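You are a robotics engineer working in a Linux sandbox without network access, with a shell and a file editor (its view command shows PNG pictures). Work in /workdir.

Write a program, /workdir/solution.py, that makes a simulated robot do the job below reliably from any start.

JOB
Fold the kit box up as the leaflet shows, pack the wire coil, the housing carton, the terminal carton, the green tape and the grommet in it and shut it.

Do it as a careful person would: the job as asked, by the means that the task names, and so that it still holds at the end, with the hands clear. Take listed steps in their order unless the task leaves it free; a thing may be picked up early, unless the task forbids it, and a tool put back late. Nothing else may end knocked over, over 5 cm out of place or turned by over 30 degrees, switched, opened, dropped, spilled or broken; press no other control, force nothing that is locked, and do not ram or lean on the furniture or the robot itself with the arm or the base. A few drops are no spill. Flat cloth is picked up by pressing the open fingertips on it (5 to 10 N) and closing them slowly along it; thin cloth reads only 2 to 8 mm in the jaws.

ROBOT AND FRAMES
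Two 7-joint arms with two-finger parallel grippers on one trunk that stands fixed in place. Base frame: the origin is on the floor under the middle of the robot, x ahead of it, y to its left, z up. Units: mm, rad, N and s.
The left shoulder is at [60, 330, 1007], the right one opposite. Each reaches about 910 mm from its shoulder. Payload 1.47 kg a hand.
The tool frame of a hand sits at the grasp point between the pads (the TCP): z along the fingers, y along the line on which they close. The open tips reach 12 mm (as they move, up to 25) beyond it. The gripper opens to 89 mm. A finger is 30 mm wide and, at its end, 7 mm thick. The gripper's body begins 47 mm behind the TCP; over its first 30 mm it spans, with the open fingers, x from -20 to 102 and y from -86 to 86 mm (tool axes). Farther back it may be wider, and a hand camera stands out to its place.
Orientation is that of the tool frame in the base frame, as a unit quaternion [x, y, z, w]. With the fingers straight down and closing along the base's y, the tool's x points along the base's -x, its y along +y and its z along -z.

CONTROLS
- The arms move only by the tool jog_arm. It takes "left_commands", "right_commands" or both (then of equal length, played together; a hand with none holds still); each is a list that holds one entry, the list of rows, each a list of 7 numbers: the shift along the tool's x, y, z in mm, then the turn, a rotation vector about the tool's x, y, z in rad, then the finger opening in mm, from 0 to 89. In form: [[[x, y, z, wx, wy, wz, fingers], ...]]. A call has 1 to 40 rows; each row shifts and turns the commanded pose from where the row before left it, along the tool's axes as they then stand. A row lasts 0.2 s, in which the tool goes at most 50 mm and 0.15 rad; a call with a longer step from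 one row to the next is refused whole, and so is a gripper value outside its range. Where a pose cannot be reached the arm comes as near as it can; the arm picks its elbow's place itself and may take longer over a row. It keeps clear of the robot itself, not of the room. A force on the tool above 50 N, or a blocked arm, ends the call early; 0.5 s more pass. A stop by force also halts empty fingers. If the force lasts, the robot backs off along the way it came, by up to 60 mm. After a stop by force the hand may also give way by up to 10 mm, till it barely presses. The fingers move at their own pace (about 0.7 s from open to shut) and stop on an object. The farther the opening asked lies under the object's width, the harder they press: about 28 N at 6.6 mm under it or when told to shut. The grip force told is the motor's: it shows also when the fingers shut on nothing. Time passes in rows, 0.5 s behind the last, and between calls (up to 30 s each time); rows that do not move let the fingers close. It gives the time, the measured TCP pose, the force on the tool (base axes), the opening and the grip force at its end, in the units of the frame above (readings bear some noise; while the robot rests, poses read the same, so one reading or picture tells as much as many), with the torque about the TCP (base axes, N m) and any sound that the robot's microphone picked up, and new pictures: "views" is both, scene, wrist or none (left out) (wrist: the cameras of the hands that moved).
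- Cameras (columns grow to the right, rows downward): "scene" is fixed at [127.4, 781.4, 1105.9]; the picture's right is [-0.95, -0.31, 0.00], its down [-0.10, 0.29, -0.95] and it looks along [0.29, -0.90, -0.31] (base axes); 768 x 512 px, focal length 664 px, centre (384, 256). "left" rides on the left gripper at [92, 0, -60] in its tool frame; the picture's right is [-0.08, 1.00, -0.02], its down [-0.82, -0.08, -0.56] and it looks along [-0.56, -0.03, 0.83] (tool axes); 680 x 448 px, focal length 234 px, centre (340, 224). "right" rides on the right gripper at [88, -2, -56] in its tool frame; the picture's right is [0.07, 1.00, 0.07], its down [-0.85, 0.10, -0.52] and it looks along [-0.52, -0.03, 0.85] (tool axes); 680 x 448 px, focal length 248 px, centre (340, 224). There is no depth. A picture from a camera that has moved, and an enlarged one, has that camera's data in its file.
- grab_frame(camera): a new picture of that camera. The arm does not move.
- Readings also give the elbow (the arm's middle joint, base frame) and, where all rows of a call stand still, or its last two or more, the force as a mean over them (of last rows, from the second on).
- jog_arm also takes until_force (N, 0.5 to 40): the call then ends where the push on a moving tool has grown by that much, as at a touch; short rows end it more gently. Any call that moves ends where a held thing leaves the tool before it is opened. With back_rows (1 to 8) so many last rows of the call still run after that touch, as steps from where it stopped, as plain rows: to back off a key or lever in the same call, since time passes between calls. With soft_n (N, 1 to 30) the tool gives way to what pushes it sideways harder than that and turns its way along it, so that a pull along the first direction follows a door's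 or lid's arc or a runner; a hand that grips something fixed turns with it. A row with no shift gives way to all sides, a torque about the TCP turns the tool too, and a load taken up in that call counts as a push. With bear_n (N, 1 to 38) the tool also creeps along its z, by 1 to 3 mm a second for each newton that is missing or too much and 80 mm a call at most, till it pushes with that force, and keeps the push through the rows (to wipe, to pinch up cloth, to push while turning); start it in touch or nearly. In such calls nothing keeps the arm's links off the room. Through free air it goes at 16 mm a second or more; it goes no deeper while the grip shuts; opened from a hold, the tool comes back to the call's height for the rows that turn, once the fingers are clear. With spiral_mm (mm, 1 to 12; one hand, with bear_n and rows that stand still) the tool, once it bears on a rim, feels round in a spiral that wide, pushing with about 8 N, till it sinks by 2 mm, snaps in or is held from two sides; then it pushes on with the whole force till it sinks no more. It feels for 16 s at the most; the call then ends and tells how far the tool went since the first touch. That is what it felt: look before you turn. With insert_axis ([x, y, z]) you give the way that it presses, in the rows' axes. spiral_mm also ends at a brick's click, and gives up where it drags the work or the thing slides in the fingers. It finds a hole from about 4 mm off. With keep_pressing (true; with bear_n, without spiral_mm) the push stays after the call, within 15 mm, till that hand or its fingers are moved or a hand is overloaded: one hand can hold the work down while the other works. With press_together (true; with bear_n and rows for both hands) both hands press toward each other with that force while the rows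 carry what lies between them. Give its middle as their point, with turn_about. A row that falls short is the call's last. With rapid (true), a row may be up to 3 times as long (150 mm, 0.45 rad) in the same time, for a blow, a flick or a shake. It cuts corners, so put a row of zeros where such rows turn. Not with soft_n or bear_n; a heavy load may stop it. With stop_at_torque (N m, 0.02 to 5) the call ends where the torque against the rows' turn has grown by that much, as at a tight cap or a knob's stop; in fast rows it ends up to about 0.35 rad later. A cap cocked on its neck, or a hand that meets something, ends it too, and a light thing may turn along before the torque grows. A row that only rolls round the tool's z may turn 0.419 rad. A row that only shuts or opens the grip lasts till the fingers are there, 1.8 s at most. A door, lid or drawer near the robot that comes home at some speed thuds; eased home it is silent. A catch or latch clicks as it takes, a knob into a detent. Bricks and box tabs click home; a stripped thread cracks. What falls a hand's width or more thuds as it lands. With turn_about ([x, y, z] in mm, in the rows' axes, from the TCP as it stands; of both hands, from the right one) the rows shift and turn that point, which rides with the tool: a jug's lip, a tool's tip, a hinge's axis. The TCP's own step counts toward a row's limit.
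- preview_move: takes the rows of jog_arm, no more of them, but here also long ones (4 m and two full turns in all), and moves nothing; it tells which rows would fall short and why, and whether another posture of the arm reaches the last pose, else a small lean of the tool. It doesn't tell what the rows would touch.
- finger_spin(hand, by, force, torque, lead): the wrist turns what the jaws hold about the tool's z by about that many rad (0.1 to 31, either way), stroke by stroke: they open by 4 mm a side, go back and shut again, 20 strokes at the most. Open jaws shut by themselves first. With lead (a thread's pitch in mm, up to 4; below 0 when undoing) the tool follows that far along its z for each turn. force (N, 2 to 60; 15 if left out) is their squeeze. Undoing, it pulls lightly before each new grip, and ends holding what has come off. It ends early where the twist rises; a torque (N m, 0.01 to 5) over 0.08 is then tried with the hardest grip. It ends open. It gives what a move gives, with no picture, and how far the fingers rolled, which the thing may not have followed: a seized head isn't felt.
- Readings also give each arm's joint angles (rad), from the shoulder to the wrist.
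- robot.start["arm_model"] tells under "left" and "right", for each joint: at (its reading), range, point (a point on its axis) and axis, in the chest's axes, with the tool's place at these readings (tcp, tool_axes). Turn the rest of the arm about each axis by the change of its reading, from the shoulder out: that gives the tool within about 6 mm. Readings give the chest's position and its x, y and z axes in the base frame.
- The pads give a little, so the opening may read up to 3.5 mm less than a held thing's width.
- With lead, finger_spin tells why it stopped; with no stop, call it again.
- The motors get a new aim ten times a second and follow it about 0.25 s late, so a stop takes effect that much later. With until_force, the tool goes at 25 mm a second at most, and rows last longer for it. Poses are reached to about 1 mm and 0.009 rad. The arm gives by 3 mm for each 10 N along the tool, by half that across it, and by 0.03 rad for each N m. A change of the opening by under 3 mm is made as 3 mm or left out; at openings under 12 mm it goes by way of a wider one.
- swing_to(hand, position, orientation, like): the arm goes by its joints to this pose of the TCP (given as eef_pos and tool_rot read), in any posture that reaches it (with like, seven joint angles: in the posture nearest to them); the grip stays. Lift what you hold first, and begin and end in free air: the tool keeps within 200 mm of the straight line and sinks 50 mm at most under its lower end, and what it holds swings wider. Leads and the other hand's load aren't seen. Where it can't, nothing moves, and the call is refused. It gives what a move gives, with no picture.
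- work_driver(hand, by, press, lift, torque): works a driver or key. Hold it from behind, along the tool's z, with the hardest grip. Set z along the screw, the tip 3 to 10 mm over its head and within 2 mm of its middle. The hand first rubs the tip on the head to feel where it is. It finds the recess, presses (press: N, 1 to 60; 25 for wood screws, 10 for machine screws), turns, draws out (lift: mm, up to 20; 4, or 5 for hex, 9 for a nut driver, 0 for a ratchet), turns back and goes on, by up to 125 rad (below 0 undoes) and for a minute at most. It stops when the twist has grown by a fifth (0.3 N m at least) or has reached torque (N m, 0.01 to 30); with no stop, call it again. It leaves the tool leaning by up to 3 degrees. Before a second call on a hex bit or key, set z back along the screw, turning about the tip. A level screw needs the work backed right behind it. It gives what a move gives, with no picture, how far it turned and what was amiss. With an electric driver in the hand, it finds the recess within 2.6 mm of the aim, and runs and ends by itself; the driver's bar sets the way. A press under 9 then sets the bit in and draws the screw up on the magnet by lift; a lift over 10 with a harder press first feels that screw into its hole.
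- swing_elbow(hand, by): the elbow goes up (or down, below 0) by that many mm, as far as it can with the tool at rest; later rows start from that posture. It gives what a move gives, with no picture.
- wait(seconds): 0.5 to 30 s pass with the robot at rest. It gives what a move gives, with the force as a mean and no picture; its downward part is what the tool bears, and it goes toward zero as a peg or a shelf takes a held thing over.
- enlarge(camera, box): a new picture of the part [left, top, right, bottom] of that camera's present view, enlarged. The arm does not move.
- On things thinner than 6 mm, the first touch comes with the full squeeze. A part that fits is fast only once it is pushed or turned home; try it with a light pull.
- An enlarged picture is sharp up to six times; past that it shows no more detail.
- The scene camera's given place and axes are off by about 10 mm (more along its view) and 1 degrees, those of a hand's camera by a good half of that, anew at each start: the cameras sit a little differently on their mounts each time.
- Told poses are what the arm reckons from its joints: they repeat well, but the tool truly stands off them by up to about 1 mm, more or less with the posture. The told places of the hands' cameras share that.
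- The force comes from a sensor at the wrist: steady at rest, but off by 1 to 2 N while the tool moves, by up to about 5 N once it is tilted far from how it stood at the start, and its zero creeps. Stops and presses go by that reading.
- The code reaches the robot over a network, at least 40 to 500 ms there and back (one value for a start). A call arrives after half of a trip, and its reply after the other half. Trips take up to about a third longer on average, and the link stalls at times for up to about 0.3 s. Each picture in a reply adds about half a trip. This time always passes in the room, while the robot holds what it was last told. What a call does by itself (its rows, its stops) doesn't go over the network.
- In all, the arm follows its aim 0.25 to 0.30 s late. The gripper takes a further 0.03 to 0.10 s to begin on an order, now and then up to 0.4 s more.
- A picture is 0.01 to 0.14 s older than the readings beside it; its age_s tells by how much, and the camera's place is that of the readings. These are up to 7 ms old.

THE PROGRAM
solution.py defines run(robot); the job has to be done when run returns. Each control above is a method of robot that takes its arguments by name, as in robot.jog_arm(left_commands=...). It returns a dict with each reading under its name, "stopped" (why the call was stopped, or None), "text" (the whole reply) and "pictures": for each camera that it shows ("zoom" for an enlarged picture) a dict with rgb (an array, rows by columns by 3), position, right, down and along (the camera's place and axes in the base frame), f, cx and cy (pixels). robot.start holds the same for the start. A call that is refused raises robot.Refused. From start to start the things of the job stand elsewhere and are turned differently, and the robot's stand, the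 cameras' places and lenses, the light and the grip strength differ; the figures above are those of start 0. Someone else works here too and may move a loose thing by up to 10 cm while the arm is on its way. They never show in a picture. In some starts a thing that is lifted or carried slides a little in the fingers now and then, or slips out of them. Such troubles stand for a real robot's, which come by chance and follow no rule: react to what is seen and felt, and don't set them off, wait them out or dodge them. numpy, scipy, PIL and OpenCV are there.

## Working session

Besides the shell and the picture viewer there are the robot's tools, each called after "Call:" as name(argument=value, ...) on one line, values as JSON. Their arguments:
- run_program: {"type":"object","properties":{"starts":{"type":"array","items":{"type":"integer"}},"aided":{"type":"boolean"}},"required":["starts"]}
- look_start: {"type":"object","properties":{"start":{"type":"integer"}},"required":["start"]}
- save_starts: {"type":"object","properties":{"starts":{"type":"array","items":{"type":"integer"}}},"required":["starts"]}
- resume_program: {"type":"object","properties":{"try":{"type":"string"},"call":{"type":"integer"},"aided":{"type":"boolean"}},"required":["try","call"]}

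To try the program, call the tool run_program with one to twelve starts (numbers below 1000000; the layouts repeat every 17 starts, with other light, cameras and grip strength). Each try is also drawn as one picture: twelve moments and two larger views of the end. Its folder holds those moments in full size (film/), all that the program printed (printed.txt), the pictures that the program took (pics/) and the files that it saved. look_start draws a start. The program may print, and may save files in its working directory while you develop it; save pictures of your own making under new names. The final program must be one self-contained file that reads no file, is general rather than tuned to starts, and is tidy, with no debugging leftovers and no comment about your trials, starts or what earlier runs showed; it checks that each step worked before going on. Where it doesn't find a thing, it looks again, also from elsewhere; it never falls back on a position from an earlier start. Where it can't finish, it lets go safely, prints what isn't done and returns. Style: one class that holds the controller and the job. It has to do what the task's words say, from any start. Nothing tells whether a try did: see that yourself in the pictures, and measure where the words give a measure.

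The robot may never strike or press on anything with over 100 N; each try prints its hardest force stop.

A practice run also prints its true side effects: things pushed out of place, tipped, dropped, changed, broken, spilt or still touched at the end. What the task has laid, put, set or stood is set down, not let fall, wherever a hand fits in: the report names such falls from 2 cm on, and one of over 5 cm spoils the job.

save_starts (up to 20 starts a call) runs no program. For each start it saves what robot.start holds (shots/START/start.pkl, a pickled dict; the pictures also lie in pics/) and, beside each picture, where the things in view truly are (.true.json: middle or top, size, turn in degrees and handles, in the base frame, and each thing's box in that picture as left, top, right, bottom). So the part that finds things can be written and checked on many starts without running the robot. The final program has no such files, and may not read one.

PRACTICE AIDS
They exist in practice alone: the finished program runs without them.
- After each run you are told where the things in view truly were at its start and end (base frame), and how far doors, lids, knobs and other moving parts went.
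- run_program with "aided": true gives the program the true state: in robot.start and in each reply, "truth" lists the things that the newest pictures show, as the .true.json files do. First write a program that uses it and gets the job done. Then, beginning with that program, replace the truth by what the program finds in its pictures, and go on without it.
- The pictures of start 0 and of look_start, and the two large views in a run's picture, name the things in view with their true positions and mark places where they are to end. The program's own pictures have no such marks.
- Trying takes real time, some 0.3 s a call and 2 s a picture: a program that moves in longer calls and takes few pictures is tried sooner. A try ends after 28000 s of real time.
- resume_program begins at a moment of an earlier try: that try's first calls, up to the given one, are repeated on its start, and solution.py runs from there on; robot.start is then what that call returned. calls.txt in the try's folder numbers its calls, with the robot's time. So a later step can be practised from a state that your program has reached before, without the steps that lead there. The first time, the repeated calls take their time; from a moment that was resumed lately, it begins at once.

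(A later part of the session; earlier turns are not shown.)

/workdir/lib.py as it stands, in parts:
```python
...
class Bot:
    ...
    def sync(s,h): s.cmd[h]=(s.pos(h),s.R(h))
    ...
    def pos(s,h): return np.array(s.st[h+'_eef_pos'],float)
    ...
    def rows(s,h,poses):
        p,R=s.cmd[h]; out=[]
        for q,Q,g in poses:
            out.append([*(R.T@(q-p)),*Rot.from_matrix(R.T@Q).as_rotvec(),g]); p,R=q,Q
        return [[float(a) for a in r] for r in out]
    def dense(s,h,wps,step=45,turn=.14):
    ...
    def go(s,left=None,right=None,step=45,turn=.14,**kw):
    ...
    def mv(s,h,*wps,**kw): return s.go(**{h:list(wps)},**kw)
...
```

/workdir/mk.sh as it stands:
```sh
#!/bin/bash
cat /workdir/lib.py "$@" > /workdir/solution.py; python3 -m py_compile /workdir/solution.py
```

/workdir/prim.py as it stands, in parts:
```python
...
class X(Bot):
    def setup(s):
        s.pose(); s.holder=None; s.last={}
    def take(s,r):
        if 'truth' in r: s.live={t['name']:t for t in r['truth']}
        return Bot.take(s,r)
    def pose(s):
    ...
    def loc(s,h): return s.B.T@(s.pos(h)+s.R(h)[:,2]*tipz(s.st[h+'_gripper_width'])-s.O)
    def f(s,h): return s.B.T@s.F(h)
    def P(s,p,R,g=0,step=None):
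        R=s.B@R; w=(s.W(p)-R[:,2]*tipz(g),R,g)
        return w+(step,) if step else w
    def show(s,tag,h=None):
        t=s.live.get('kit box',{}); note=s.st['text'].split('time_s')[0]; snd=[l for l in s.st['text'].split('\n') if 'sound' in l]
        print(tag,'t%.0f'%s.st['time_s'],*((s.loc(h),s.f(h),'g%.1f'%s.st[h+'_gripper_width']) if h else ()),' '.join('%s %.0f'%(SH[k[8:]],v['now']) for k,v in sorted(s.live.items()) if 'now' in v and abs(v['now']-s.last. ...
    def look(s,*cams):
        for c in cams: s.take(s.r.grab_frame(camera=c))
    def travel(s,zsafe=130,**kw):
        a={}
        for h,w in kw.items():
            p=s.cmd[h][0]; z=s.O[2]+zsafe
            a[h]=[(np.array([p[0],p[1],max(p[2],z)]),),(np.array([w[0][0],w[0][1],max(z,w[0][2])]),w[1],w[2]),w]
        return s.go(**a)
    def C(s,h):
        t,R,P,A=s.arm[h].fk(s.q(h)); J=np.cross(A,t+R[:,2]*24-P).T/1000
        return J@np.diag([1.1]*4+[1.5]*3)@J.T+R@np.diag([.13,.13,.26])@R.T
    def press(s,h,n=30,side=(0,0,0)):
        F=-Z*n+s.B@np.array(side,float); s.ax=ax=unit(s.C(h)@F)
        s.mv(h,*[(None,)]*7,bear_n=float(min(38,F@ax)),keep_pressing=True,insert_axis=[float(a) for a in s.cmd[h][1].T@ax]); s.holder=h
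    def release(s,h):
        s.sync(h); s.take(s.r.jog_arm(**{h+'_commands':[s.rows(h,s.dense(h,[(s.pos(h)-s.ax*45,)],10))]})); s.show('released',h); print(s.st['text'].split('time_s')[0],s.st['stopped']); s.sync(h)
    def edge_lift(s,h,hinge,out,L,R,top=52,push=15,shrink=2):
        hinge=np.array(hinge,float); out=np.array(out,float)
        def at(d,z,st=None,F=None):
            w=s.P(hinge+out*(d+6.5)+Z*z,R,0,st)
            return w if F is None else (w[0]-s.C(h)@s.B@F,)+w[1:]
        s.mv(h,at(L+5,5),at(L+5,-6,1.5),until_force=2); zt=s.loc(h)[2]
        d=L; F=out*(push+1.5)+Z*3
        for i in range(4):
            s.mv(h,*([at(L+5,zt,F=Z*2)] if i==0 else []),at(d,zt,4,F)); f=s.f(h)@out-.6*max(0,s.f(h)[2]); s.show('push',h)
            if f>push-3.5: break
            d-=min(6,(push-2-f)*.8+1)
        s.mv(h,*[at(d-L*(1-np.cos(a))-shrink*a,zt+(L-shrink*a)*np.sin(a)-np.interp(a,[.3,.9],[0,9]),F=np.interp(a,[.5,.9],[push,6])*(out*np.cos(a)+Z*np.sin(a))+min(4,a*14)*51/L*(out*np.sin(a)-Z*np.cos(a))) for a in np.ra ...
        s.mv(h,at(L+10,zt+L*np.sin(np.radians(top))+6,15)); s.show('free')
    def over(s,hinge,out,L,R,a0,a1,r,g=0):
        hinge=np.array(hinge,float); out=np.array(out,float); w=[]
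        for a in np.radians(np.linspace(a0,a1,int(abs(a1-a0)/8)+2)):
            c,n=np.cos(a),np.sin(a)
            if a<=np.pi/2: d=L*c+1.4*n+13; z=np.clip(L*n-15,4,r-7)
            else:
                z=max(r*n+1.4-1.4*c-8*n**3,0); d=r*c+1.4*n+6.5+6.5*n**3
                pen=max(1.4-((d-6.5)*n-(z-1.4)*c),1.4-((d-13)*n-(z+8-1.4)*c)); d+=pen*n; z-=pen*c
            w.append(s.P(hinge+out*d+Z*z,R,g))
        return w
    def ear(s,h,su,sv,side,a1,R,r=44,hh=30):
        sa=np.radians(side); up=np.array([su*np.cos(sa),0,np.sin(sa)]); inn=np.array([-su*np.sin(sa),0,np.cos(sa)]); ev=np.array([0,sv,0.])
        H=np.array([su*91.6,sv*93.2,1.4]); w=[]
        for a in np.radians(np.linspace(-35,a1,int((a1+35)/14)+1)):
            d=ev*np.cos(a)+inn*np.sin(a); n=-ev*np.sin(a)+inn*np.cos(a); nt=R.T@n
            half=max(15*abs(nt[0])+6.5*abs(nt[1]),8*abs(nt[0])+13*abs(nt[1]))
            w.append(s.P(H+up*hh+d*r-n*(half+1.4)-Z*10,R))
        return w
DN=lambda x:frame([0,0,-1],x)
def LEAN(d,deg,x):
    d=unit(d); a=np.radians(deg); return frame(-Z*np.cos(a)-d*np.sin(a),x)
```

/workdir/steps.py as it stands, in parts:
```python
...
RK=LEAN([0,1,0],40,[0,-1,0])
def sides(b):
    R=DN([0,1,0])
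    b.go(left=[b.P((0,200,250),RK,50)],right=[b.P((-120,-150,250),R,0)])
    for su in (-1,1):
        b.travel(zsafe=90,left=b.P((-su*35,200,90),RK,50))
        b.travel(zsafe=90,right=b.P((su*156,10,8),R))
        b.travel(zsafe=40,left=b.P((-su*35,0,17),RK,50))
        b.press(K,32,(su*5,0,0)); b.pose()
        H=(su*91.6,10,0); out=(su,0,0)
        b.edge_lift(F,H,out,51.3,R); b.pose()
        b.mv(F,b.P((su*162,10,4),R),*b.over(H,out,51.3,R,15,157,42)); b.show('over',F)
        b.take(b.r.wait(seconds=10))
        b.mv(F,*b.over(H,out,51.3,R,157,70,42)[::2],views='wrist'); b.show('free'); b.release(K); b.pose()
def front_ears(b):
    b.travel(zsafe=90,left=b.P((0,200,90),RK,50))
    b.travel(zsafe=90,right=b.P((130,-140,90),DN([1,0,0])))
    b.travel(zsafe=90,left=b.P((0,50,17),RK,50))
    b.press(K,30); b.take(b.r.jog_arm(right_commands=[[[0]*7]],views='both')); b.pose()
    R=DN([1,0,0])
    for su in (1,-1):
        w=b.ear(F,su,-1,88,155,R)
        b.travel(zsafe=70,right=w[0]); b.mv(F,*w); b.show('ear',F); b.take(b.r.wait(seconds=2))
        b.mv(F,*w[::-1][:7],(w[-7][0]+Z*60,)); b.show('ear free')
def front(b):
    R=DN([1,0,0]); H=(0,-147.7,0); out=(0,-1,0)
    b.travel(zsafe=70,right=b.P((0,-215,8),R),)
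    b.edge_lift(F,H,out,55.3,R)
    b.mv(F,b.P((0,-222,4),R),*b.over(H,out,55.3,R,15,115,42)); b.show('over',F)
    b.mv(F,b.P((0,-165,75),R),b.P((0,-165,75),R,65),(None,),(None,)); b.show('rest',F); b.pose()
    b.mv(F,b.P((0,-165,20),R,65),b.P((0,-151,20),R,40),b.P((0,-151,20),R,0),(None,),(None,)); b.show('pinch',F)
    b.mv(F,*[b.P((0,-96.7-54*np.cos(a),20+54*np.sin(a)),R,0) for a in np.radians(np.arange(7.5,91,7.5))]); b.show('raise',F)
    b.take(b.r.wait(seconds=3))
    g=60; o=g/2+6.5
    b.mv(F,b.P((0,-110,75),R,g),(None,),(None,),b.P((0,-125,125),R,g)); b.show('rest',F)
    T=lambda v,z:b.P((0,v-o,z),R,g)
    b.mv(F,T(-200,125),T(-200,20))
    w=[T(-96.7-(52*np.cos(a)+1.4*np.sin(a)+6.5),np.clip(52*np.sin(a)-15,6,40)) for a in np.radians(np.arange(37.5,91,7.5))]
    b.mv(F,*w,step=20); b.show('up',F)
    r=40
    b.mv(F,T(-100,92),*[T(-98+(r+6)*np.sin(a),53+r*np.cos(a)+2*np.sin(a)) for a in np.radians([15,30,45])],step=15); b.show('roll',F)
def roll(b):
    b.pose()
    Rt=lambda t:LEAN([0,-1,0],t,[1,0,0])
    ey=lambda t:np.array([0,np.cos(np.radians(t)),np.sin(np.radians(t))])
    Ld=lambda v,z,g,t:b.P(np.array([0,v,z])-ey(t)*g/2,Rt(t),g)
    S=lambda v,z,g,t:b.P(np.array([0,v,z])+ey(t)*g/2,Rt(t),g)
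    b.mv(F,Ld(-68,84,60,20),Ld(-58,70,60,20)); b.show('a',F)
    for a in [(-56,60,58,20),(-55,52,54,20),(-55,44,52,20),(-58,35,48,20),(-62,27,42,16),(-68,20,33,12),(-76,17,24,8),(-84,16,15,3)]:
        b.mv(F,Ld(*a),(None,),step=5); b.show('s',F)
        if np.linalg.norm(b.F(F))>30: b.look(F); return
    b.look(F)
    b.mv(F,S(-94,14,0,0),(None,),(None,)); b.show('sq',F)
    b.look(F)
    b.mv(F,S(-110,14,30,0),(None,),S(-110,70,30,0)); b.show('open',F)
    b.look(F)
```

Call:
resume_program(try="024_start6", call=5, aided=true)

```text
start 6: the program ran to its end; ended at 86 s after 64 calls; force stops 0; side effects: kit box is still touched; picture: runs/026_start6/film.png
truly, at the start (base frame, mm): kit box middle [480.0, -121.0, 743.0], turned -10.0 degrees; wire coil middle [689.0, -198.0, 750.0]; kit box inside top [480.0, -120.0, 744.0], turned -10.0 degrees; housing carton middle [555.0, 378.0, 756.0], turned 58.0 degrees; terminal carton middle [589.0, -448.0, 755.0], turned 42.0 degrees; green tape middle [369.0, -362.0, 750.0], turned 28.0 degrees; grommet middle [632.0, 497.0, 754.0], turned 156.0 degrees; kit box front wall middle [458.0, -242.0, 743.0], turned to -0.0 degrees (shut 90.0, open 0.0); kit box left front ear middle [343.0, -221.0, 743.0], turned to -0.0 degrees (shut 90.0, open 0.0); kit box wall top middle [453.0, -270.0, 743.0], turned to -0.0 degrees (shut 90.0, open 0.0); kit box inner wall middle [448.0, -298.0, 743.0], turned to 0.0 degrees (shut 90.0, open 0.0); kit box left side middle [364.0, -100.0, 743.0], turned to 0.0 degrees (shut 90.0, open 0.0); kit box left lid wing middle [418.0, 137.0, 743.0], turned to 0.0 degrees (shut 90.0, open 0.0); kit box left back ear middle [386.0, 19.0, 743.0], turned to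 0.0 degrees (shut 90.0, open 0.0); kit box right front ear middle [573.0, -263.0, 743.0], turned to -0.0 degrees (shut 90.0, open 0.0); kit box right side middle [595.0, -142.0, 743.0], turned to 0.0 degrees (shut 90.0, open 0.0)
truly, at the end (base frame, mm): kit box middle [483.0, -122.0, 743.0], turned -10.0 degrees; wire coil middle [689.0, -198.0, 750.0]; kit box inside top [483.0, -120.0, 744.0], turned -10.0 degrees; housing carton middle [555.0, 378.0, 756.0], turned 58.0 degrees; terminal carton middle [589.0, -448.0, 755.0], turned 42.0 degrees; green tape middle [369.0, -362.0, 750.0], turned 28.0 degrees; grommet middle [632.0, 497.0, 754.0], turned 156.0 degrees; kit box left side middle [368.0, -101.0, 743.0], turned to -0.0 degrees (shut 90.0, open 0.0); kit box right side middle [599.0, -142.0, 743.0], turned to 0.0 degrees (shut 90.0, open 0.0); kit box back wall middle [505.0, -2.0, 743.0], turned to 0.0 degrees (shut 90.0, open 0.0); kit box left front ear middle [347.0, -222.0, 743.0], turned to 0.1 degrees (shut 90.0, open 0.0); kit box left back ear middle [389.0, 18.0, 743.0], turned to 0.1 degrees (shut 90.0, open 0.0); kit box front wall middle [462.0, -242.0, 743.0], turned to 0.0 degrees (shut 90.0, open 0.0); kit box right back ear middle [620.0, -22.0, 743.0], turned to 0.0 degrees (shut 90.0, open 0.0); kit box right front ear middle [577.0, -263.0, 743.0], turned to 0.0 degrees (shut 90.0, open 0.0); kit box wall top middle [457.0, -271.0, 743.0], turned to -0.0 degrees (shut 90.0, open 0.0)
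truly, parts that move: kit box front wall turns from 90 (shut) to 0 (open) degrees: -0 at the start, -0 to -0 on the way, 0 at the end; kit box left front ear turns from 90 (shut) to 0 (open) degrees: -0 at the start, -0 to 0.1 on the way, 0.1 at the end; kit box wall top turns from 90 (shut) to 0 (open) degrees: -0 at the start, -0 to -0 on the way, -0 at the end; kit box inner wall turns from 90 (shut) to 0 (open) degrees: 0 at the start, 0 to 0 on the way, 0 at the end; kit box left side turns from 90 (shut) to 0 (open) degrees: 0 at the start, 0 to 12.6 on the way, -0 at the end; kit box left lid wing turns from 90 (shut) to 0 (open) degrees: 0 at the start, 0 to 0 on the way, 0 at the end; kit box left back ear turns from 90 (shut) to 0 (open) degrees: 0 at the start, 0 to 0.1 on the way, 0.1 at the end; kit box right front ear turns from 90 (shut) to 0 (open) degrees: -0 at the start, -0 to -0 on the way, 0 at the end
y0 zt 1.6 [-147.1    1.5] [-13.5   4.5] | 2.6 slip -0.3 [-13.   -0.4] 5.6 slip -0.3 [-13.4  -0.4] 9.0 slip -0.4 [-12.7  -0.9] 11.7 slip -0.5 [-12.5  -1.1] rest -0.0
y+3 zt 1.3 [-146.7    1.5] [-14.3   4.1] | 2.6 slip 0.1 [-14.    0.2] 5.9 slip 0.3 [-12.6  -0.3] 9.3 slip 0.1 [-13.6  -0.7] 11.5 slip 0.0 [-12.3  -1.5] rest 0.0
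y-3 zt 1.4 [-139.3    4.2] [-1.3  2.7] | -0.0 slip 6.0 [0.3 0.3] -0.0 slip 8.0 [0.3 0.3] -0.0 slip 11.6 [0.4 0. ] -0.0 slip 13.9 [-0.1  0. ] rest -0.0
pad5 zt 4.4 [-105.2    3.7] [-13.    0.9] | 4.9 slip -1.0 [-13.4  -0.4] 6.9 slip -1.0 [-13.9  -0.5] 9.6 slip -1.1 [-13.6  -1. ] 12.6 slip -1.2 [-13.2  -1.2] rest -0.0
pad12 zt 7.7 [-110.2    7.8] [-11.2   2.6] | 3.5 slip -0.2 [-12.3  -0.2] 6.4 slip -0.2 [-12.1  -0.7] 9.2 slip -0.0 [-12.   -1.1] 11.8 slip -0.2 [-12.   -1.4] rest 0.0
x+2 zt 1.8 [-156.9    2. ] [-16.5   4.9] | 2.0 slip 0.2 [-15.3  -0.3] 5.0 slip 0.4 [-15.4  -0.9] 7.8 slip 0.3 [-15.8  -0.9] 10.7 slip 0.3 [-15.1  -1.2] rest 0.0
x0 zt 1.5 [-156.9    1.6] [-16.5   5. ] | 1.9 slip 0.1 [-15.9  -0.4] 4.8 slip 0.1 [-15.8  -0.7] 7.7 slip -0.1 [-15.2  -1. ] 10.8 slip 0.1 [-15.1  -1.2] rest -0.0
```

```bash
cd /workdir && cat > exp/r.py <<'E'
def run(robot):
    b=X(robot); b.look('scene'); b.setup(); b.g[K]=50; b.g[F]=0
    out=np.array([-1.,0,0]); L=51.3; h=F
    cfg=[('y+3',LEAN(-out,3,[0,1,0]),0,6.5),('y+10',LEAN(-out,10,[0,1,0]),0,6.5),('x+1',LEAN(-out,1,[1,0,0]),0,15.5)]+[('pad%d'%a,LEAN(out,a,[0,1,0]),g,-g/2*np.cos(np.radians(a))) for a,g in((5,70),(12,40),(25,30),(45,20))]
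    for name,R,g,off in cfg:
        b.pose(); hinge=np.array([-91.6,0,0])
        def at(d,z,st=None,F=None):
            w=b.P(hinge+out*(d+off)+Z*z,R,g,st)
            return w if F is None else (w[0]-b.C(h)@b.B@F,)+w[1:]
        z0=(g/2+6)*np.sqrt(1-R[2,2]**2)
        b.mv(h,at(L+9,30),(None,),(None,)); b.mv(h,at(L+6,4+z0)); b.mv(h,at(L+6,-6,1),until_force=1.5); zt=b.loc(h)[2]
        b.mv(h,at(L+6,zt+2)); e=b.loc(h)[2]-zt-2
        print(name,'zt %.1f'%zt,end=' | ')
        for dz in (.35,.7,1.05,1.4,1.8,2.2):
            b.mv(h,at(L+5,zt+dz-e),(None,)); z=b.loc(h)[2]-zt
            b.mv(h,at(L-1,zt+dz-e,3),at(L-2,zt+dz-e+.5,4,F=out*13)); f=-b.f(h)[0]; print('%.1f:%.0fN(%.1f,%.0f)'%(z,f,b.loc(h)[0]+off,b.live['kit box left side']['now']),end=' ')
            if f<4: break
        b.mv(h,at(L+9,zt+8,6)); print()
E
./mk.sh prim.py steps.py exp/r.py
```

```text
(no output)
```

Call:
resume_program(try="024_start6", call=5, aided=true)

```text
start 6: the program ran to its end; ended at 103 s after 70 calls; force stops 0; side effects: kit box is still touched; picture: runs/027_start6/film.png
truly, at the start (base frame, mm): kit box middle [480.0, -121.0, 743.0], turned -10.0 degrees; wire coil middle [689.0, -198.0, 750.0]; kit box inside top [480.0, -120.0, 744.0], turned -10.0 degrees; housing carton middle [555.0, 378.0, 756.0], turned 58.0 degrees; terminal carton middle [589.0, -448.0, 755.0], turned 42.0 degrees; green tape middle [369.0, -362.0, 750.0], turned 28.0 degrees; grommet middle [632.0, 497.0, 754.0], turned 156.0 degrees; kit box front wall middle [458.0, -242.0, 743.0], turned to -0.0 degrees (shut 90.0, open 0.0); kit box left front ear middle [343.0, -221.0, 743.0], turned to -0.0 degrees (shut 90.0, open 0.0); kit box wall top middle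 [453.0, -270.0, 743.0], turned to -0.0 degrees (shut 90.0, open 0.0); kit box inner wall middle [448.0, -298.0, 743.0], turned to 0.0 degrees (shut 90.0, open 0.0); kit box left side middle [364.0, -100.0, 743.0], turned to 0.0 degrees (shut 90.0, open 0.0); kit box left lid wing middle [418.0, 137.0, 743.0], turned to 0.0 degrees (shut 90.0, open 0.0); kit box left back ear middle [386.0, 19.0, 743.0], turned to 0.0 degrees (shut 90.0, open 0.0); kit box right front ear middle [573.0, -263.0, 743.0], turned to -0.0 degrees (shut 90.0, open 0.0); kit box right side middle [595.0, -142.0, 743.0], turned to 0.0 degrees (shut 90.0, open 0.0)
truly, at the end (base frame, mm): kit box middle [480.0, -121.0, 743.0], turned -10.0 degrees; wire coil middle [689.0, -198.0, 750.0]; kit box inside top [481.0, -120.0, 744.0], turned -10.0 degrees; housing carton middle [555.0, 378.0, 756.0], turned 58.0 degrees; terminal carton middle [589.0, -448.0, 755.0], turned 42.0 degrees; green tape middle [369.0, -362.0, 750.0], turned 28.0 degrees; grommet middle [632.0, 497.0, 754.0], turned 156.0 degrees; kit box left side middle [365.0, -100.0, 743.0], turned to -0.0 degrees (shut 90.0, open 0.0); kit box right side middle [595.0, -142.0, 743.0], turned to 0.0 degrees (shut 90.0, open 0.0); kit box back wall middle [502.0, -1.0, 743.0], turned to 0.0 degrees (shut 90.0, open 0.0); kit box left front ear middle [343.0, -221.0, 743.0], turned to 0.0 degrees (shut 90.0, open 0.0); kit box left back ear middle [387.0, 20.0, 743.0], turned to 0.0 degrees (shut 90.0, open 0.0); kit box right back ear middle [617.0, -23.0, 743.0], turned to 0.0 degrees (shut 90.0, open 0.0); kit box front wall middle [458.0, -242.0, 743.0], turned to -0.0 degrees (shut 90.0, open 0.0); kit box right front ear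 middle [573.0, -263.0, 743.0], turned to -0.0 degrees (shut 90.0, open 0.0); kit box wall top middle [453.0, -270.0, 743.0], turned to -0.0 degrees (shut 90.0, open 0.0)
truly, parts that move: kit box front wall turns from 90 (shut) to 0 (open) degrees: -0 at the start, -0 to -0 on the way, -0 at the end; kit box left front ear turns from 90 (shut) to 0 (open) degrees: -0 at the start, -0 to -0 on the way, 0 at the end; kit box wall top turns from 90 (shut) to 0 (open) degrees: -0 at the start, -0 to -0 on the way, -0 at the end; kit box inner wall turns from 90 (shut) to 0 (open) degrees: 0 at the start, 0 to 0 on the way, 0 at the end; kit box left side turns from 90 (shut) to 0 (open) degrees: 0 at the start, 0 to 2.9 on the way, -0 at the end; kit box left lid wing turns from 90 (shut) to 0 (open) degrees: 0 at the start, 0 to 0 on the way, 0 at the end; kit box left back ear turns from 90 (shut) to 0 (open) degrees: 0 at the start, 0 to 0 on the way, 0 at the end; kit box right front ear turns from 90 (shut) to 0 (open) degrees: -0 at the start, -0 to -0 on the way, -0 at the end
y+3 zt 1.5 | 0.8:-0N(-134.0,-0) 
y+10 zt 2.1 | 0.6:-0N(-132.7,-0) 
x+1 zt 1.7 | 1.1:11N(-141.3,0) 1.0:12N(-141.0,0) 1.8:11N(-141.2,1) 2.4:11N(-141.1,1) 2.6:10N(-140.8,1) 3.0:-0N(-134.4,0) 
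pad5 zt 4.2 | 0.0:10N(-140.1,1) 0.6:10N(-140.2,3) 0.2:9N(-139.9,2) 0.2:9N(-140.1,2) 0.5:9N(-140.1,2) 1.0:9N(-139.9,2) 
pad12 zt 6.4 | 0.4:-0N(-134.3,-0) 
pad25 zt 10.0 | 0.8:1N(-134.5,-0) 
pad45 zt 12.2 | 1.0:1N(-135.1,-0)
```

```bash
cd /workdir
python3 - <<'E'
s=open('prim.py').read()
a=s.index("    def release("); b=s.index("    def ear(")
s=s[:a]+'''    def release(s,h):
        s.sync(h); s.g[h]+=4; s.take(s.r.jog_arm(**{h+'_commands':[s.rows(h,s.dense(h,[(s.pos(h)-s.ax*45,)],10))]}))
        if s.st['stopped']: print(s.st['stopped'])
        s.sync(h)
    def edge_lift(s,h,hinge,out,L,cam,top=52,push=13,trace=False):
        hinge=np.array(hinge,float); out=np.array(out,float); R=LEAN(-out,1,cam)
        def at(d,z,st=None,F=None):
            w=s.P(hinge+out*(d+15.5)+Z*z,R,0,st)
            return w if F is None else (w[0]-s.C(h)@s.B@F,)+w[1:]
        s.mv(h,at(L+6,5),at(L+6,-6,1.5),until_force=2); zt=s.loc(h)[2]
        d=L; F=out*(push+1.5)+Z*3
        for i in range(4):
            s.mv(h,*([at(L+6,zt,F=Z*2),at(L,zt,F=Z*2+out)] if i==0 else []),at(d,zt,4,F)); f=s.f(h)@out-.5*max(0,s.f(h)[2]); s.show('push',h)
            d-=np.clip((push-f)*.9,-3,6)
            if f>push-3: break
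        for a in [[x] for x in np.arange(5,top+1,5)] if trace else [np.arange(6.5,top+1,6.5)]:
            s.mv(h,*[at(d-L*(1-np.cos(a)),zt+L*np.sin(a),F=push*(out*np.cos(a)+Z*np.sin(a))+min(4,a*14)*51/L*(out*np.sin(a)-Z*np.cos(a))) for a in np.radians(a)]); s.show('lifted',h)
        s.mv(h,at(L+10,zt+L*np.sin(np.radians(top))-6,15)); s.show('free')
    def over(s,hinge,out,L,R,a0,a1,r,g=0):
        hinge=np.array(hinge,float); out=np.array(out,float); w=[]
        for a in np.radians(np.linspace(a0,a1,int(abs(a1-a0)/10)+2)):
            c,n=np.cos(a),np.sin(a)
            if a<=np.pi/2: d=L*c+1.4*n; z=np.clip(L*n-15,4,r-5)
            else: d=r*c+1.4*n; z=r*n+1.4-1.4*c-5*n**8
            w.append(s.P(hinge+out*(d+15.5)+Z*z,R,g))
        return w
'''+s[b:]
open('prim.py','w').write(s)
E
cat > exp/r.py <<'E'
def run(robot):
    b=X(robot); b.setup()
    b.go(left=[b.P((0,100,250),RK,50)],right=[b.P((0,-215,250),DN([0,-1,0]),0)],views='wrist'); b.pose()
    b.travel(zsafe=90,left=b.P((0,50,17),RK,50)); b.press(K,32,(0,-4,0)); b.pose()
    b.travel(zsafe=70,right=b.P((0,-225,8),DN([0,-1,0])))
    b.edge_lift(F,(0,-147.7,0),(0,-1,0),55.3,[0,-1,0],push=11,trace=True)
E
./mk.sh prim.py steps.py exp/r.py
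```

```text
(no output)
```

Call:
run_program(starts=[23,5,14], aided=true)

```text
start 23: the program ran to its end; ended at 30 s after 17 calls; force stops 0; side effects: kit box is still touched; picture: runs/028_start23/film.png
truly, at the start (base frame, mm): kit box middle [480.0, -121.0, 743.0], turned -10.0 degrees; wire coil middle [689.0, -197.0, 750.0]; kit box inside top [480.0, -119.0, 744.0], turned -10.0 degrees; housing carton middle [555.0, 379.0, 756.0], turned 58.0 degrees; terminal carton middle [589.0, -448.0, 755.0], turned 42.0 degrees; green tape middle [369.0, -362.0, 750.0], turned 28.0 degrees; grommet middle [632.0, 497.0, 754.0], turned 156.0 degrees; kit box front wall middle [458.0, -241.0, 743.0], turned to -0.0 degrees (shut 90.0, open 0.0); kit box wall top middle [453.0, -270.0, 743.0], turned to -0.0 degrees (shut 90.0, open 0.0); kit box inner wall middle [448.0, -298.0, 743.0], turned to 0.0 degrees (shut 90.0, open 0.0); kit box right front ear middle [573.0, -262.0, 743.0], turned to -0.0 degrees (shut 90.0, open 0.0); kit box left front ear middle [343.0, -221.0, 743.0], turned to -0.0 degrees (shut 90.0, open 0.0); kit box right side middle [595.0, -142.0, 743.0], turned to 0.0 degrees (shut 90.0, open 0.0); kit box left lid wing middle [418.0, 137.0, 743.0], turned to 0.0 degrees (shut 90.0, open 0.0); kit box left side middle [364.0, -100.0, 743.0], turned to 0.0 degrees (shut 90.0, open 0.0); kit box lid middle [522.0, 114.0, 743.0], turned to 0.0 degrees (shut 90.0, open 0.0)
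truly, at the end (base frame, mm): kit box middle [480.0, -120.0, 743.0], turned -10.0 degrees; wire coil middle [689.0, -197.0, 750.0]; kit box inside top [480.0, -118.0, 744.0], turned -10.0 degrees; housing carton middle [555.0, 379.0, 756.0], turned 58.0 degrees; terminal carton middle [589.0, -448.0, 755.0], turned 42.0 degrees; green tape middle [369.0, -362.0, 750.0], turned 28.0 degrees; grommet middle [632.0, 497.0, 754.0], turned 156.0 degrees; kit box back wall middle [502.0, 0.0, 743.0], turned to 0.0 degrees (shut 90.0, open 0.0); kit box inner wall middle [448.0, -296.0, 751.0], turned to 9.8 degrees (shut 90.0, open 0.0); kit box wall top middle [453.0, -269.0, 743.0], turned to 6.6 degrees (shut 90.0, open 0.0); kit box front wall middle [458.0, -240.0, 743.0], turned to 0.2 degrees (shut 90.0, open 0.0); kit box left back ear middle [387.0, 21.0, 743.0], turned to 0.0 degrees (shut 90.0, open 0.0); kit box left side middle [365.0, -99.0, 743.0], turned to 0.0 degrees (shut 90.0, open 0.0); kit box right back ear middle [617.0, -21.0, 743.0], turned to 0.0 degrees (shut 90.0, open 0.0); kit box right side middle [595.0, -141.0, 743.0], turned to 0.0 degrees (shut 90.0, open 0.0); kit box left front ear middle [343.0, -220.0, 743.0], turned to 0.0 degrees (shut 90.0, open 0.0)
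truly, parts that move: kit box front wall turns from 90 (shut) to 0 (open) degrees: -0 at the start, -0 to 2.4 on the way, 0.2 at the end; kit box wall top turns from 90 (shut) to 0 (open) degrees: -0 at the start, -0 to 23 on the way, 6.6 at the end; kit box inner wall turns from 90 (shut) to 0 (open) degrees: 0 at the start, 0 to 30.7 on the way, 9.8 at the end; kit box right front ear turns from 90 (shut) to 0 (open) degrees: -0 at the start, -0 to -0 on the way, -0 at the end; kit box left front ear turns from 90 (shut) to 0 (open) degrees: -0 at the start, -0 to -0 on the way, 0 at the end; kit box right side turns from 90 (shut) to 0 (open) degrees: 0 at the start, 0 to 0 on the way, 0 at the end; kit box left lid wing turns from 90 (shut) to 0 (open) degrees: 0 at the start, 0 to 0 on the way, 0 at the end; kit box left side turns from 90 (shut) to 0 (open) degrees: 0 at the start, 0 to 0 on the way, 0 at the end
long way round right
push t18 [  -1.2 -218.2    1.1] [ -0.9 -11.5   4.9] g0.0 
lifted t20 [  -1.2 -218.1    4.9] [  1.2 -13.6   0.6] g0.0 
lifted t20 [  -1.1 -217.3   10. ] [ -0.2 -14.4   0.8] g0.0 FW 2 in 2 top 3
lifted t22 [  -1.3 -216.4   14.8] [ -0.3 -13.5   1.3] g0.0 in 5 top 5
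lifted t22 [  -1.1 -215.1   19.9] [ -0.5 -14.2   2.1] g0.0 in 8 top 8
lifted t24 [  -1.1 -213.5   23.8] [ -0.6 -14.6   2.8] g0.0 in 10 top 11
lifted t24 [  -1.2 -211.1   28.6] [  0.3 -14.2   3.7] g0.0 in 14 top 14
lifted t26 [  -1.1 -207.8   32.5] [ -0.3 -12.6   4.5] g0.0 FW -0 in 17 top 19
lifted t26 [  -1.1 -205.    35.9] [ -1.  -12.5   5.8] g0.0 in 19 top 22
lifted t28 [  -0.8 -201.5   39.8] [ -0.8 -11.6   6.8] g0.0 in 24
lifted t28 [  -1.1 -197.5   43.3] [ -1.2 -10.9   8.7] g0.0 in 31
free t30 in 10 top 7

start 5: the program ran to its end; ended at 27 s after 18 calls; force stops 0; side effects: kit box is still touched; picture: runs/028_start5/film.png
truly, at the start (base frame, mm): kit box middle [552.0, -131.0, 741.0], turned 1.0 degrees; wire coil middle [787.0, -381.0, 749.0]; kit box inside top [552.0, -130.0, 743.0], turned 1.0 degrees; housing carton middle [712.0, 313.0, 755.0], turned -57.0 degrees; terminal carton middle [438.0, -343.0, 753.0], turned 130.0 degrees; green tape middle [542.0, -540.0, 750.0], turned 53.0 degrees; grommet middle [448.0, 308.0, 752.0], turned 115.0 degrees; kit box left back ear middle [433.0, -12.0, 741.0], turned to 0.0 degrees (shut 90.0, open 0.0); kit box left lid wing middle [440.0, 109.0, 741.0], turned to 0.0 degrees (shut 90.0, open 0.0); kit box back wall middle [550.0, -9.0, 741.0], turned to -0.0 degrees (shut 90.0, open 0.0); kit box lid middle [548.0, 108.0, 741.0], turned to 0.0 degrees (shut 90.0, open 0.0); kit box inner wall middle [555.0, -311.0, 741.0], turned to 0.0 degrees (shut 90.0, open 0.0); kit box left side middle [435.0, -133.0, 741.0], turned to 0.0 degrees (shut 90.0, open 0.0); kit box wall top middle [554.0, -282.0, 741.0], turned to -0.0 degrees (shut 90.0, open 0.0); kit box left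 front ear middle [437.0, -256.0, 741.0], turned to -0.0 degrees (shut 90.0, open 0.0); kit box front wall middle [554.0, -254.0, 741.0], turned to -0.0 degrees (shut 90.0, open 0.0)
truly, at the end (base frame, mm): kit box middle [552.0, -131.0, 741.0], turned 1.0 degrees; wire coil middle [787.0, -381.0, 749.0]; kit box inside top [552.0, -129.0, 743.0], turned 1.0 degrees; housing carton middle [712.0, 313.0, 755.0], turned -57.0 degrees; terminal carton middle [438.0, -343.0, 753.0], turned 130.0 degrees; kit box back wall middle [550.0, -8.0, 741.0], turned to 0.0 degrees (shut 90.0, open 0.0); kit box inner wall middle [555.0, -309.0, 749.0], turned to 9.2 degrees (shut 90.0, open 0.0); kit box wall top middle [555.0, -282.0, 742.0], turned to 6.6 degrees (shut 90.0, open 0.0); kit box front wall middle [554.0, -253.0, 741.0], turned to 0.0 degrees (shut 90.0, open 0.0); kit box left back ear middle [433.0, -11.0, 741.0], turned to 0.0 degrees (shut 90.0, open 0.0); kit box left side middle [435.0, -133.0, 741.0], turned to 0.0 degrees (shut 90.0, open 0.0); kit box right back ear middle [667.0, -7.0, 741.0], turned to 0.0 degrees (shut 90.0, open 0.0); kit box right side middle [669.0, -129.0, 741.0], turned to 0.0 degrees (shut 90.0, open 0.0); kit box left front ear middle [437.0, -255.0, 741.0], turned to -0.0 degrees (shut 90.0, open 0.0); kit box right front ear middle [671.0, -251.0, 741.0], turned to -0.0 degrees (shut 90.0, open 0.0); kit box lid middle [548.0, 109.0, 741.0], turned to -0.0 degrees (shut 90.0, open 0.0)
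truly, parts that move: kit box left back ear turns from 90 (shut) to 0 (open) degrees: 0 at the start, 0 to 0 on the way, 0 at the end; kit box left lid wing turns from 90 (shut) to 0 (open) degrees: 0 at the start, 0 to 0 on the way, 0 at the end; kit box back wall turns from 90 (shut) to 0 (open) degrees: -0 at the start, -0 to -0 on the way, 0 at the end; kit box lid turns from 90 (shut) to 0 (open) degrees: 0 at the start, 0 to 0 on the way, -0 at the end; kit box inner wall turns from 90 (shut) to 0 (open) degrees: 0 at the start, 0 to 29.5 on the way, 9.2 at the end; kit box left side turns from 90 (shut) to 0 (open) degrees: 0 at the start, 0 to 0 on the way, 0 at the end; kit box wall top turns from 90 (shut) to 0 (open) degrees: -0 at the start, -0 to 23 on the way, 6.6 at the end; kit box left front ear turns from 90 (shut) to 0 (open) degrees: -0 at the start, -0 to -0 on the way, -0 at the end
push t14 [  -0.7 -217.1    0.4] [ -1.6 -11.    6.3] g0.0 
push t15 [  -0.7 -217.     0.5] [ -2.1 -14.2   6.4] g0.0 
lifted t16 [  -0.8 -217.     4.4] [  0.2 -12.8   0.2] g0.0 FW 2
lifted t17 [  -0.8 -216.5    9.2] [  0.  -12.4   0.2] g0.0 in 2 top 2
lifted t18 [  -0.7 -215.3   14.7] [  0.5 -13.1   1. ] g0.0 in 5 top 5
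lifted t19 [  -0.9 -214.2   18.7] [ -0.  -13.6   1.3] g0.0 in 7 top 8
lifted t20 [  -1.  -212.7   23.3] [ -0.1 -14.2   2.6] g0.0 in 10 top 10
lifted t21 [  -0.8 -210.8   27.8] [  0.6 -13.5   3.2] g0.0 in 12 top 13
lifted t22 [  -0.8 -207.3   31.2] [  0.  -12.7   4.1] g0.0 FW -0 in 17 top 19
lifted t23 [  -1.  -203.9   36. ] [  0.3 -11.7   5.3] g0.0 in 20 top 22
lifted t24 [  -0.9 -200.4   39.5] [  0.  -11.9   7. ] g0.0 in 25
lifted t25 [  -0.9 -197.5   42.3] [ -0.1 -11.2   7.9] g0.0 in 30
free t26 in 9 top 7

start 14: the program ran to its end; ended at 31 s after 17 calls; force stops 0; side effects: kit box is still touched; picture: runs/028_start14/film.png
truly, at the start (base frame, mm): kit box middle [519.0, -129.0, 737.0], turned 11.0 degrees; wire coil middle [743.0, -302.0, 744.0]; kit box inside top [518.0, -127.0, 739.0], turned 11.0 degrees; housing carton middle [486.0, 390.0, 751.0], turned -69.0 degrees; terminal carton middle [545.0, -481.0, 749.0], turned -146.0 degrees; green tape middle [391.0, -397.0, 746.0], turned 91.0 degrees; grommet middle [602.0, 238.0, 749.0], turned 69.0 degrees; kit box lid middle [472.0, 106.0, 737.0], turned to 0.0 degrees (shut 90.0, open 0.0); kit box left lid wing middle [366.0, 88.0, 737.0], turned to 0.0 degrees (shut 90.0, open 0.0); kit box back wall middle [495.0, -9.0, 737.0], turned to -0.0 degrees (shut 90.0, open 0.0); kit box right lid wing middle [576.0, 130.0, 737.0], turned to 0.0 degrees (shut 90.0, open 0.0); kit box lid flap middle [450.0, 216.0, 737.0], turned to 0.0 degrees (shut 90.0, open 0.0); kit box left back ear middle [380.0, -33.0, 737.0], turned to 0.0 degrees (shut 90.0, open 0.0); kit box right back ear middle [610.0, 13.0, 737.0], turned to 0.0 degrees (shut 90.0, open 0.0); kit box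 left front ear middle [428.0, -272.0, 737.0], turned to -0.0 degrees (shut 90.0, open 0.0); kit box left side middle [404.0, -152.0, 737.0], turned to 0.0 degrees (shut 90.0, open 0.0)
truly, at the end (base frame, mm): kit box middle [519.0, -128.0, 737.0], turned 11.0 degrees; wire coil middle [743.0, -302.0, 744.0]; kit box inside top [518.0, -127.0, 739.0], turned 11.0 degrees; housing carton middle [486.0, 390.0, 751.0], turned -69.0 degrees; terminal carton middle [545.0, -481.0, 749.0], turned -146.0 degrees; green tape middle [391.0, -397.0, 746.0], turned 91.0 degrees; grommet middle [602.0, 238.0, 749.0], turned 69.0 degrees; kit box back wall middle [495.0, -8.0, 737.0], turned to 0.0 degrees (shut 90.0, open 0.0); kit box inner wall middle [554.0, -303.0, 745.0], turned to 10.2 degrees (shut 90.0, open 0.0); kit box wall top middle [548.0, -276.0, 738.0], turned to 7.1 degrees (shut 90.0, open 0.0); kit box front wall middle [543.0, -248.0, 737.0], turned to 0.0 degrees (shut 90.0, open 0.0); kit box left back ear middle [380.0, -32.0, 737.0], turned to 0.0 degrees (shut 90.0, open 0.0); kit box left side middle [404.0, -151.0, 737.0], turned to 0.0 degrees (shut 90.0, open 0.0); kit box right back ear middle [609.0, 14.0, 737.0], turned to 0.0 degrees (shut 90.0, open 0.0); kit box right side middle [633.0, -105.0, 737.0], turned to 0.0 degrees (shut 90.0, open 0.0); kit box right front ear middle [657.0, -225.0, 737.0], turned to -0.0 degrees (shut 90.0, open 0.0)
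truly, parts that move: kit box lid turns from 90 (shut) to 0 (open) degrees: 0 at the start, 0 to 0 on the way, -0 at the end; kit box left lid wing turns from 90 (shut) to 0 (open) degrees: 0 at the start, 0 to 0 on the way, 0 at the end; kit box back wall turns from 90 (shut) to 0 (open) degrees: -0 at the start, -0 to -0 on the way, 0 at the end; kit box right lid wing turns from 90 (shut) to 0 (open) degrees: 0 at the start, 0 to 0 on the way, 0 at the end; kit box lid flap turns from 90 (shut) to 0 (open) degrees: 0 at the start, 0 to 0 on the way, 0 at the end; kit box left back ear turns from 90 (shut) to 0 (open) degrees: 0 at the start, 0 to 0 on the way, 0 at the end; kit box right back ear turns from 90 (shut) to 0 (open) degrees: 0 at the start, 0 to 0 on the way, 0 at the end; kit box left front ear turns from 90 (shut) to 0 (open) degrees: -0 at the start, -0 to -0 on the way, -0 at the end
long way round right
push t19 [  -0.6 -218.5    0.4] [ -2.2 -11.3   4.1] g0.0 
lifted t20 [  -0.6 -218.1    4.7] [ -1.3 -12.4   0.1] g0.0 FW 2
lifted t21 [  -0.6 -217.6   10.2] [ -0.4 -12.9   0.6] g0.0 in 3 top 3
lifted t22 [  -0.3 -216.9   15.4] [ -1.  -12.6   1.1] g0.0 in 5 top 6
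lifted t23 [  -0.3 -215.4   20.2] [ -0.4 -13.3   2. ] g0.0 in 8 top 8
lifted t24 [  -0.2 -213.7   24.3] [ -0.4 -13.    2.5] g0.0 in 10 top 11
lifted t25 [  -0.3 -211.5   28.5] [ -0.4 -13.4   3.2] g0.0 in 14 top 14
lifted t27 [  -0.2 -208.4   31.7] [ -0.7 -12.3   4.1] g0.0 FW -0 in 17 top 20
lifted t28 [  -0.1 -205.4   36. ] [ -0.2 -11.9   5.4] g0.0 in 20 top 22
lifted t29 [  -0.4 -201.7   39.8] [ -0.7 -11.4   6.8] g0.0 in 25
lifted t30 [  -0.2 -197.8   43. ] [ -1.  -10.    7.3] g0.0 in 31
free t31 in 10 top 7
```

```bash
cd /workdir
python3 - <<'E'
s=open('prim.py').read()
s=s.replace("F=push*(out*np.cos(a)+Z*np.sin(a))","F=np.interp(a,[.25,.6],[push,push-4])*(out*np.cos(a)+Z*np.sin(a))")
open('prim.py','w').write(s)
s=open('steps.py').read()
a=s.index("def sides"); b=s.index("def front_ears")
s=s[:a]+'''def sides(b):
    R=DN([1,0,0])
    b.go(left=[b.P((0,200,250),RK,50)],right=[b.P((-120,-150,250),R,0)])
    for su in (-1,1):
        b.travel(zsafe=90,left=b.P((-su*35,200,90),RK,50))
        b.travel(zsafe=90,right=b.P((su*165,-5,8),R))
        b.travel(zsafe=40,left=b.P((-su*35,10,17),RK,50))
        b.press(K,32,(su*5,0,0)); b.pose()
        H=(su*91.6,-5,0); out=(su,0,0)
        b.edge_lift(F,H,out,51.3,[1,0,0],push=12); b.pose(); H=(su*91.6,-20,0)
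        b.mv(F,b.P((su*165,-20,4),R),*b.over(H,out,51.3,R,15,160,42)); b.show('over',F)
        b.take(b.r.wait(seconds=10))
        b.mv(F,*b.over(H,out,51.3,R,160,70,42)[::2],views='wrist'); b.show('free'); b.release(K); b.pose()
'''+s[b:]
a=s.index("def front(b)"); b=s.index("def roll")
s=s[:a]+'''def front(b):
    R=DN([1,0,0]); H=(0,-147.7,0); out=(0,-1,0)
    b.travel(zsafe=70,right=b.P((0,-225,8),DN([0,-1,0])))
    b.edge_lift(F,H,out,55.3,[0,-1,0],push=10,top=59); b.pose()
    b.mv(F,b.P((0,-225,20),R),b.P((0,-220,4),R))
    path=[(-210,4),(-197,20),(-182,32),(-169,45),(-154,57),(-139,69),(-118,77),(-95,79),(-71,76),(-63,67)]
    for i in range(0,10,2): b.mv(F,*[b.P((0,v,z),R) for v,z in path[i:i+2]],step=8); b.show('p',F)
    b.mv(F,*[b.P((0,-63-g/2,67),R,g) for g in (12,24,36,48,60)],(None,)); b.show('open',F)
'''+s[b:]
s=s.replace("b.mv(F,Ld(-68,84,60,20),Ld(-58,70,60,20))","b.mv(F,Ld(-60,67,60,20))")
open('steps.py','w').write(s)
E
cat > exp/r.py <<'E'
def run(robot):
    b=X(robot); b.setup()
    sides(b); front_ears(b); front(b); roll(b)
E
./mk.sh prim.py steps.py exp/r.py
```

```text
(no output)
```

Call:
run_program(starts=[6], aided=true)

```text
start 6: the program ran to its end; ended at 144 s after 66 calls; force stops 0; side effects: kit box is still touched; kit box inner is still touched; picture: runs/029_start6/film.png
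truly, at the start (base frame, mm): kit box middle [480.0, -121.0, 743.0], turned -10.0 degrees; wire coil middle [689.0, -198.0, 750.0]; kit box inside top [480.0, -120.0, 744.0], turned -10.0 degrees; housing carton middle [555.0, 378.0, 756.0], turned 58.0 degrees; terminal carton middle [589.0, -448.0, 755.0], turned 42.0 degrees; green tape middle [369.0, -362.0, 750.0], turned 28.0 degrees; grommet middle [632.0, 497.0, 754.0], turned 156.0 degrees; kit box front wall middle [458.0, -242.0, 743.0], turned to -0.0 degrees (shut 90.0, open 0.0); kit box left front ear middle [343.0, -221.0, 743.0], turned to -0.0 degrees (shut 90.0, open 0.0); kit box wall top middle [453.0, -270.0, 743.0], turned to -0.0 degrees (shut 90.0, open 0.0); kit box inner wall middle [448.0, -298.0, 743.0], turned to 0.0 degrees (shut 90.0, open 0.0); kit box left side middle [364.0, -100.0, 743.0], turned to 0.0 degrees (shut 90.0, open 0.0); kit box left lid wing middle [418.0, 137.0, 743.0], turned to 0.0 degrees (shut 90.0, open 0.0); kit box left back ear middle [386.0, 19.0, 743.0], turned to 0.0 degrees (shut 90.0, open 0.0); kit box right front ear middle [573.0, -263.0, 743.0], turned to -0.0 degrees (shut 90.0, open 0.0); kit box right side middle [595.0, -142.0, 743.0], turned to 0.0 degrees (shut 90.0, open 0.0)
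truly, at the end (base frame, mm): kit box middle [483.0, -120.0, 743.0], turned -10.0 degrees; wire coil middle [689.0, -198.0, 750.0]; kit box inside top [483.0, -119.0, 744.0], turned -10.0 degrees; housing carton middle [555.0, 378.0, 756.0], turned 58.0 degrees; terminal carton middle [589.0, -448.0, 755.0], turned 42.0 degrees; green tape middle [369.0, -362.0, 750.0], turned 28.0 degrees; grommet middle [632.0, 497.0, 754.0], turned 156.0 degrees; kit box inner wall middle [471.0, -183.0, 816.0], turned to 7.7 degrees (shut 90.0, open 0.0); kit box wall top middle [468.0, -203.0, 796.0], turned to 25.4 degrees (shut 90.0, open 0.0); kit box back wall middle [505.0, 0.0, 743.0], turned to 0.0 degrees (shut 90.0, open 0.0); kit box front wall middle [466.0, -210.0, 768.0], turned to 102.0 degrees (shut 90.0, open 0.0); kit box left back ear middle [389.0, 20.0, 743.0], turned to 0.0 degrees (shut 90.0, open 0.0); kit box right back ear middle [620.0, -21.0, 744.0], turned to 0.0 degrees (shut 90.0, open 0.0); kit box left side middle [367.0, -99.0, 743.0], turned to 0.0 degrees (shut 90.0, open 0.0); kit box right side middle [598.0, -141.0, 744.0], turned to 3.3 degrees (shut 90.0, open 0.0); kit box right front ear middle [576.0, -262.0, 744.0], turned to 0.0 degrees (shut 90.0, open 0.0)
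truly, parts that move: kit box front wall turns from 90 (shut) to 0 (open) degrees: -0 at the start, -0 to 142.8 on the way, 102 at the end; kit box left front ear turns from 90 (shut) to 0 (open) degrees: -0 at the start, -0 to -0 on the way, 0 at the end; kit box wall top turns from 90 (shut) to 0 (open) degrees: -0 at the start, -0 to 52.4 on the way, 25.4 at the end; kit box inner wall turns from 90 (shut) to 0 (open) degrees: 0 at the start, 0 to 21.2 on the way, 7.7 at the end; kit box left side turns from 90 (shut) to 0 (open) degrees: 0 at the start, 0 to 0 on the way, 0 at the end; kit box left lid wing turns from 90 (shut) to 0 (open) degrees: 0 at the start, 0 to 0 on the way, 0 at the end; kit box left back ear turns from 90 (shut) to 0 (open) degrees: 0 at the start, 0 to 0 on the way, 0 at the end; kit box right front ear turns from 90 (shut) to 0 (open) degrees: -0 at the start, -0 to -0 on the way, 0 at the end
long way round right
push t17 [-156.8   -4.6    1.6] [-8.4 -0.5  2.2] g0.0 
push t18 [-156.6   -4.6    1.7] [-16.4  -1.1   5.8] g0.0 
lifted t20 [-132.5   -4.1   41.9] [-0.   0.1  0.3] g0.0 
free t22 
over t26 [-67.5 -19.1  16.7] [ 0.1 -0.1  0.3] g0.0 
free t38 
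push t52 [158.1  -4.1   2.1] [11.  -1.4  6.4] g0.0 
push t53 [157.9  -4.1   2.2] [17.4 -0.7  3.7] g0.0 
lifted t55 [131.5  -2.6  35.9] [ 0.3 -0.   0.2] g0.0 RS 4
free t57 
over t61 [ 67.8 -19.2  16.5] [ 0.2 -0.2  0.3] g0.0 RS 6
free t73 
ear t88 [ 58.  -58.9  22.1] [0.6 0.2 0.2] g0.0 
ear free t94 
ear t100 [-57.2 -59.4  23. ] [0.1 0.2 0.3] g0.0 
ear free t105 
push t112 [   0.4 -218.3    1.5] [ -0.1 -11.9   3.8] g0.0 
lifted t114 [   0.9 -192.    49.4] [-1.3 -6.8  5.7] g0.0 in 21 top 40
free t116 in 6 top 16
p t120 [   2.5 -198.8   21.5] [ 0.2 -6.1  3.5] g0.0 in 17 top 33
p t122 [   2.  -169.2   45.1] [ 0.6 -2.6  1.3] g0.0 FW 11 in 20 top 52
p t124 [   1.6 -139.3   68.8] [ 0.7 -2.2  0.4] g0.0 FW 40 in 16 top 50
p t126 [  0.9 -94.3  80. ] [ 0.2 -1.1  1.4] g0.0 FW 76 in 13 top 41
p t128 [  1.5 -61.2  69.1] [-0.7  0.2  3.4] g0.0 FW 100 top 44
open t130 [  1.5 -92.2  68.3] [0.4 0.5 2.9] g59.8 FW 104 in 12 top 38
a t131 [  1.6 -87.7  57.3] [ 0.1 -0.3  2. ] g59.8 FW 106 top 35
s t132 [  1.6 -81.7  51.6] [0.7 0.3 3.5] g57.0 FW 110 top 39
s t133 [  1.3 -78.5  44.9] [0.4 1.  3.8] g54.9 FW 117
s t135 [  1.7 -76.7  37.7] [0.1 2.  4.1] g52.5 FW 126
s t136 [  1.8 -77.6  29.7] [0.3 1.9 4.5] g48.3 FW 138 in 8 top 31
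s t137 [  1.9 -77.   28.5] [-2.6  4.4 13.7] g44.4 FW 142
s t138 [  3.4 -75.1  29.8] [-6.1  7.2 24. ] g36.4 
s t139 [  3.3 -87.1  19.2] [ 1.1 -0.8  5.6] g24.5 FW 138 top 26
s t140 [  1.8 -90.7  17.5] [-0.1 -1.8  4.8] g15.7 
sq t142 [  0.8 -93.8  14.6] [-0.7 -1.9  2.8] g0.0 FW 133
open t144 [  1.1 -93.5  69.5] [ 0.4 -0.   1.1] g30.1 FW 102 RS 3
```

```bash
cd /workdir && cat > exp/r.py <<'E'
def run(robot):
    b=X(robot); b.look('scene'); b.setup(); b.g[K]=50; b.g[F]=0; su=-1
    H=(su*91.6,-5,0); out=(su,0,0)
    b.edge_lift(F,H,out,51.3,[1,0,0],push=12,trace=True)
E
sed -i 's/np.arange(5,top+1,5)\] if trace/np.arange(3,top+1,3)] if trace/' prim.py; ./mk.sh prim.py steps.py exp/r.py
```

```text
(no output)
```

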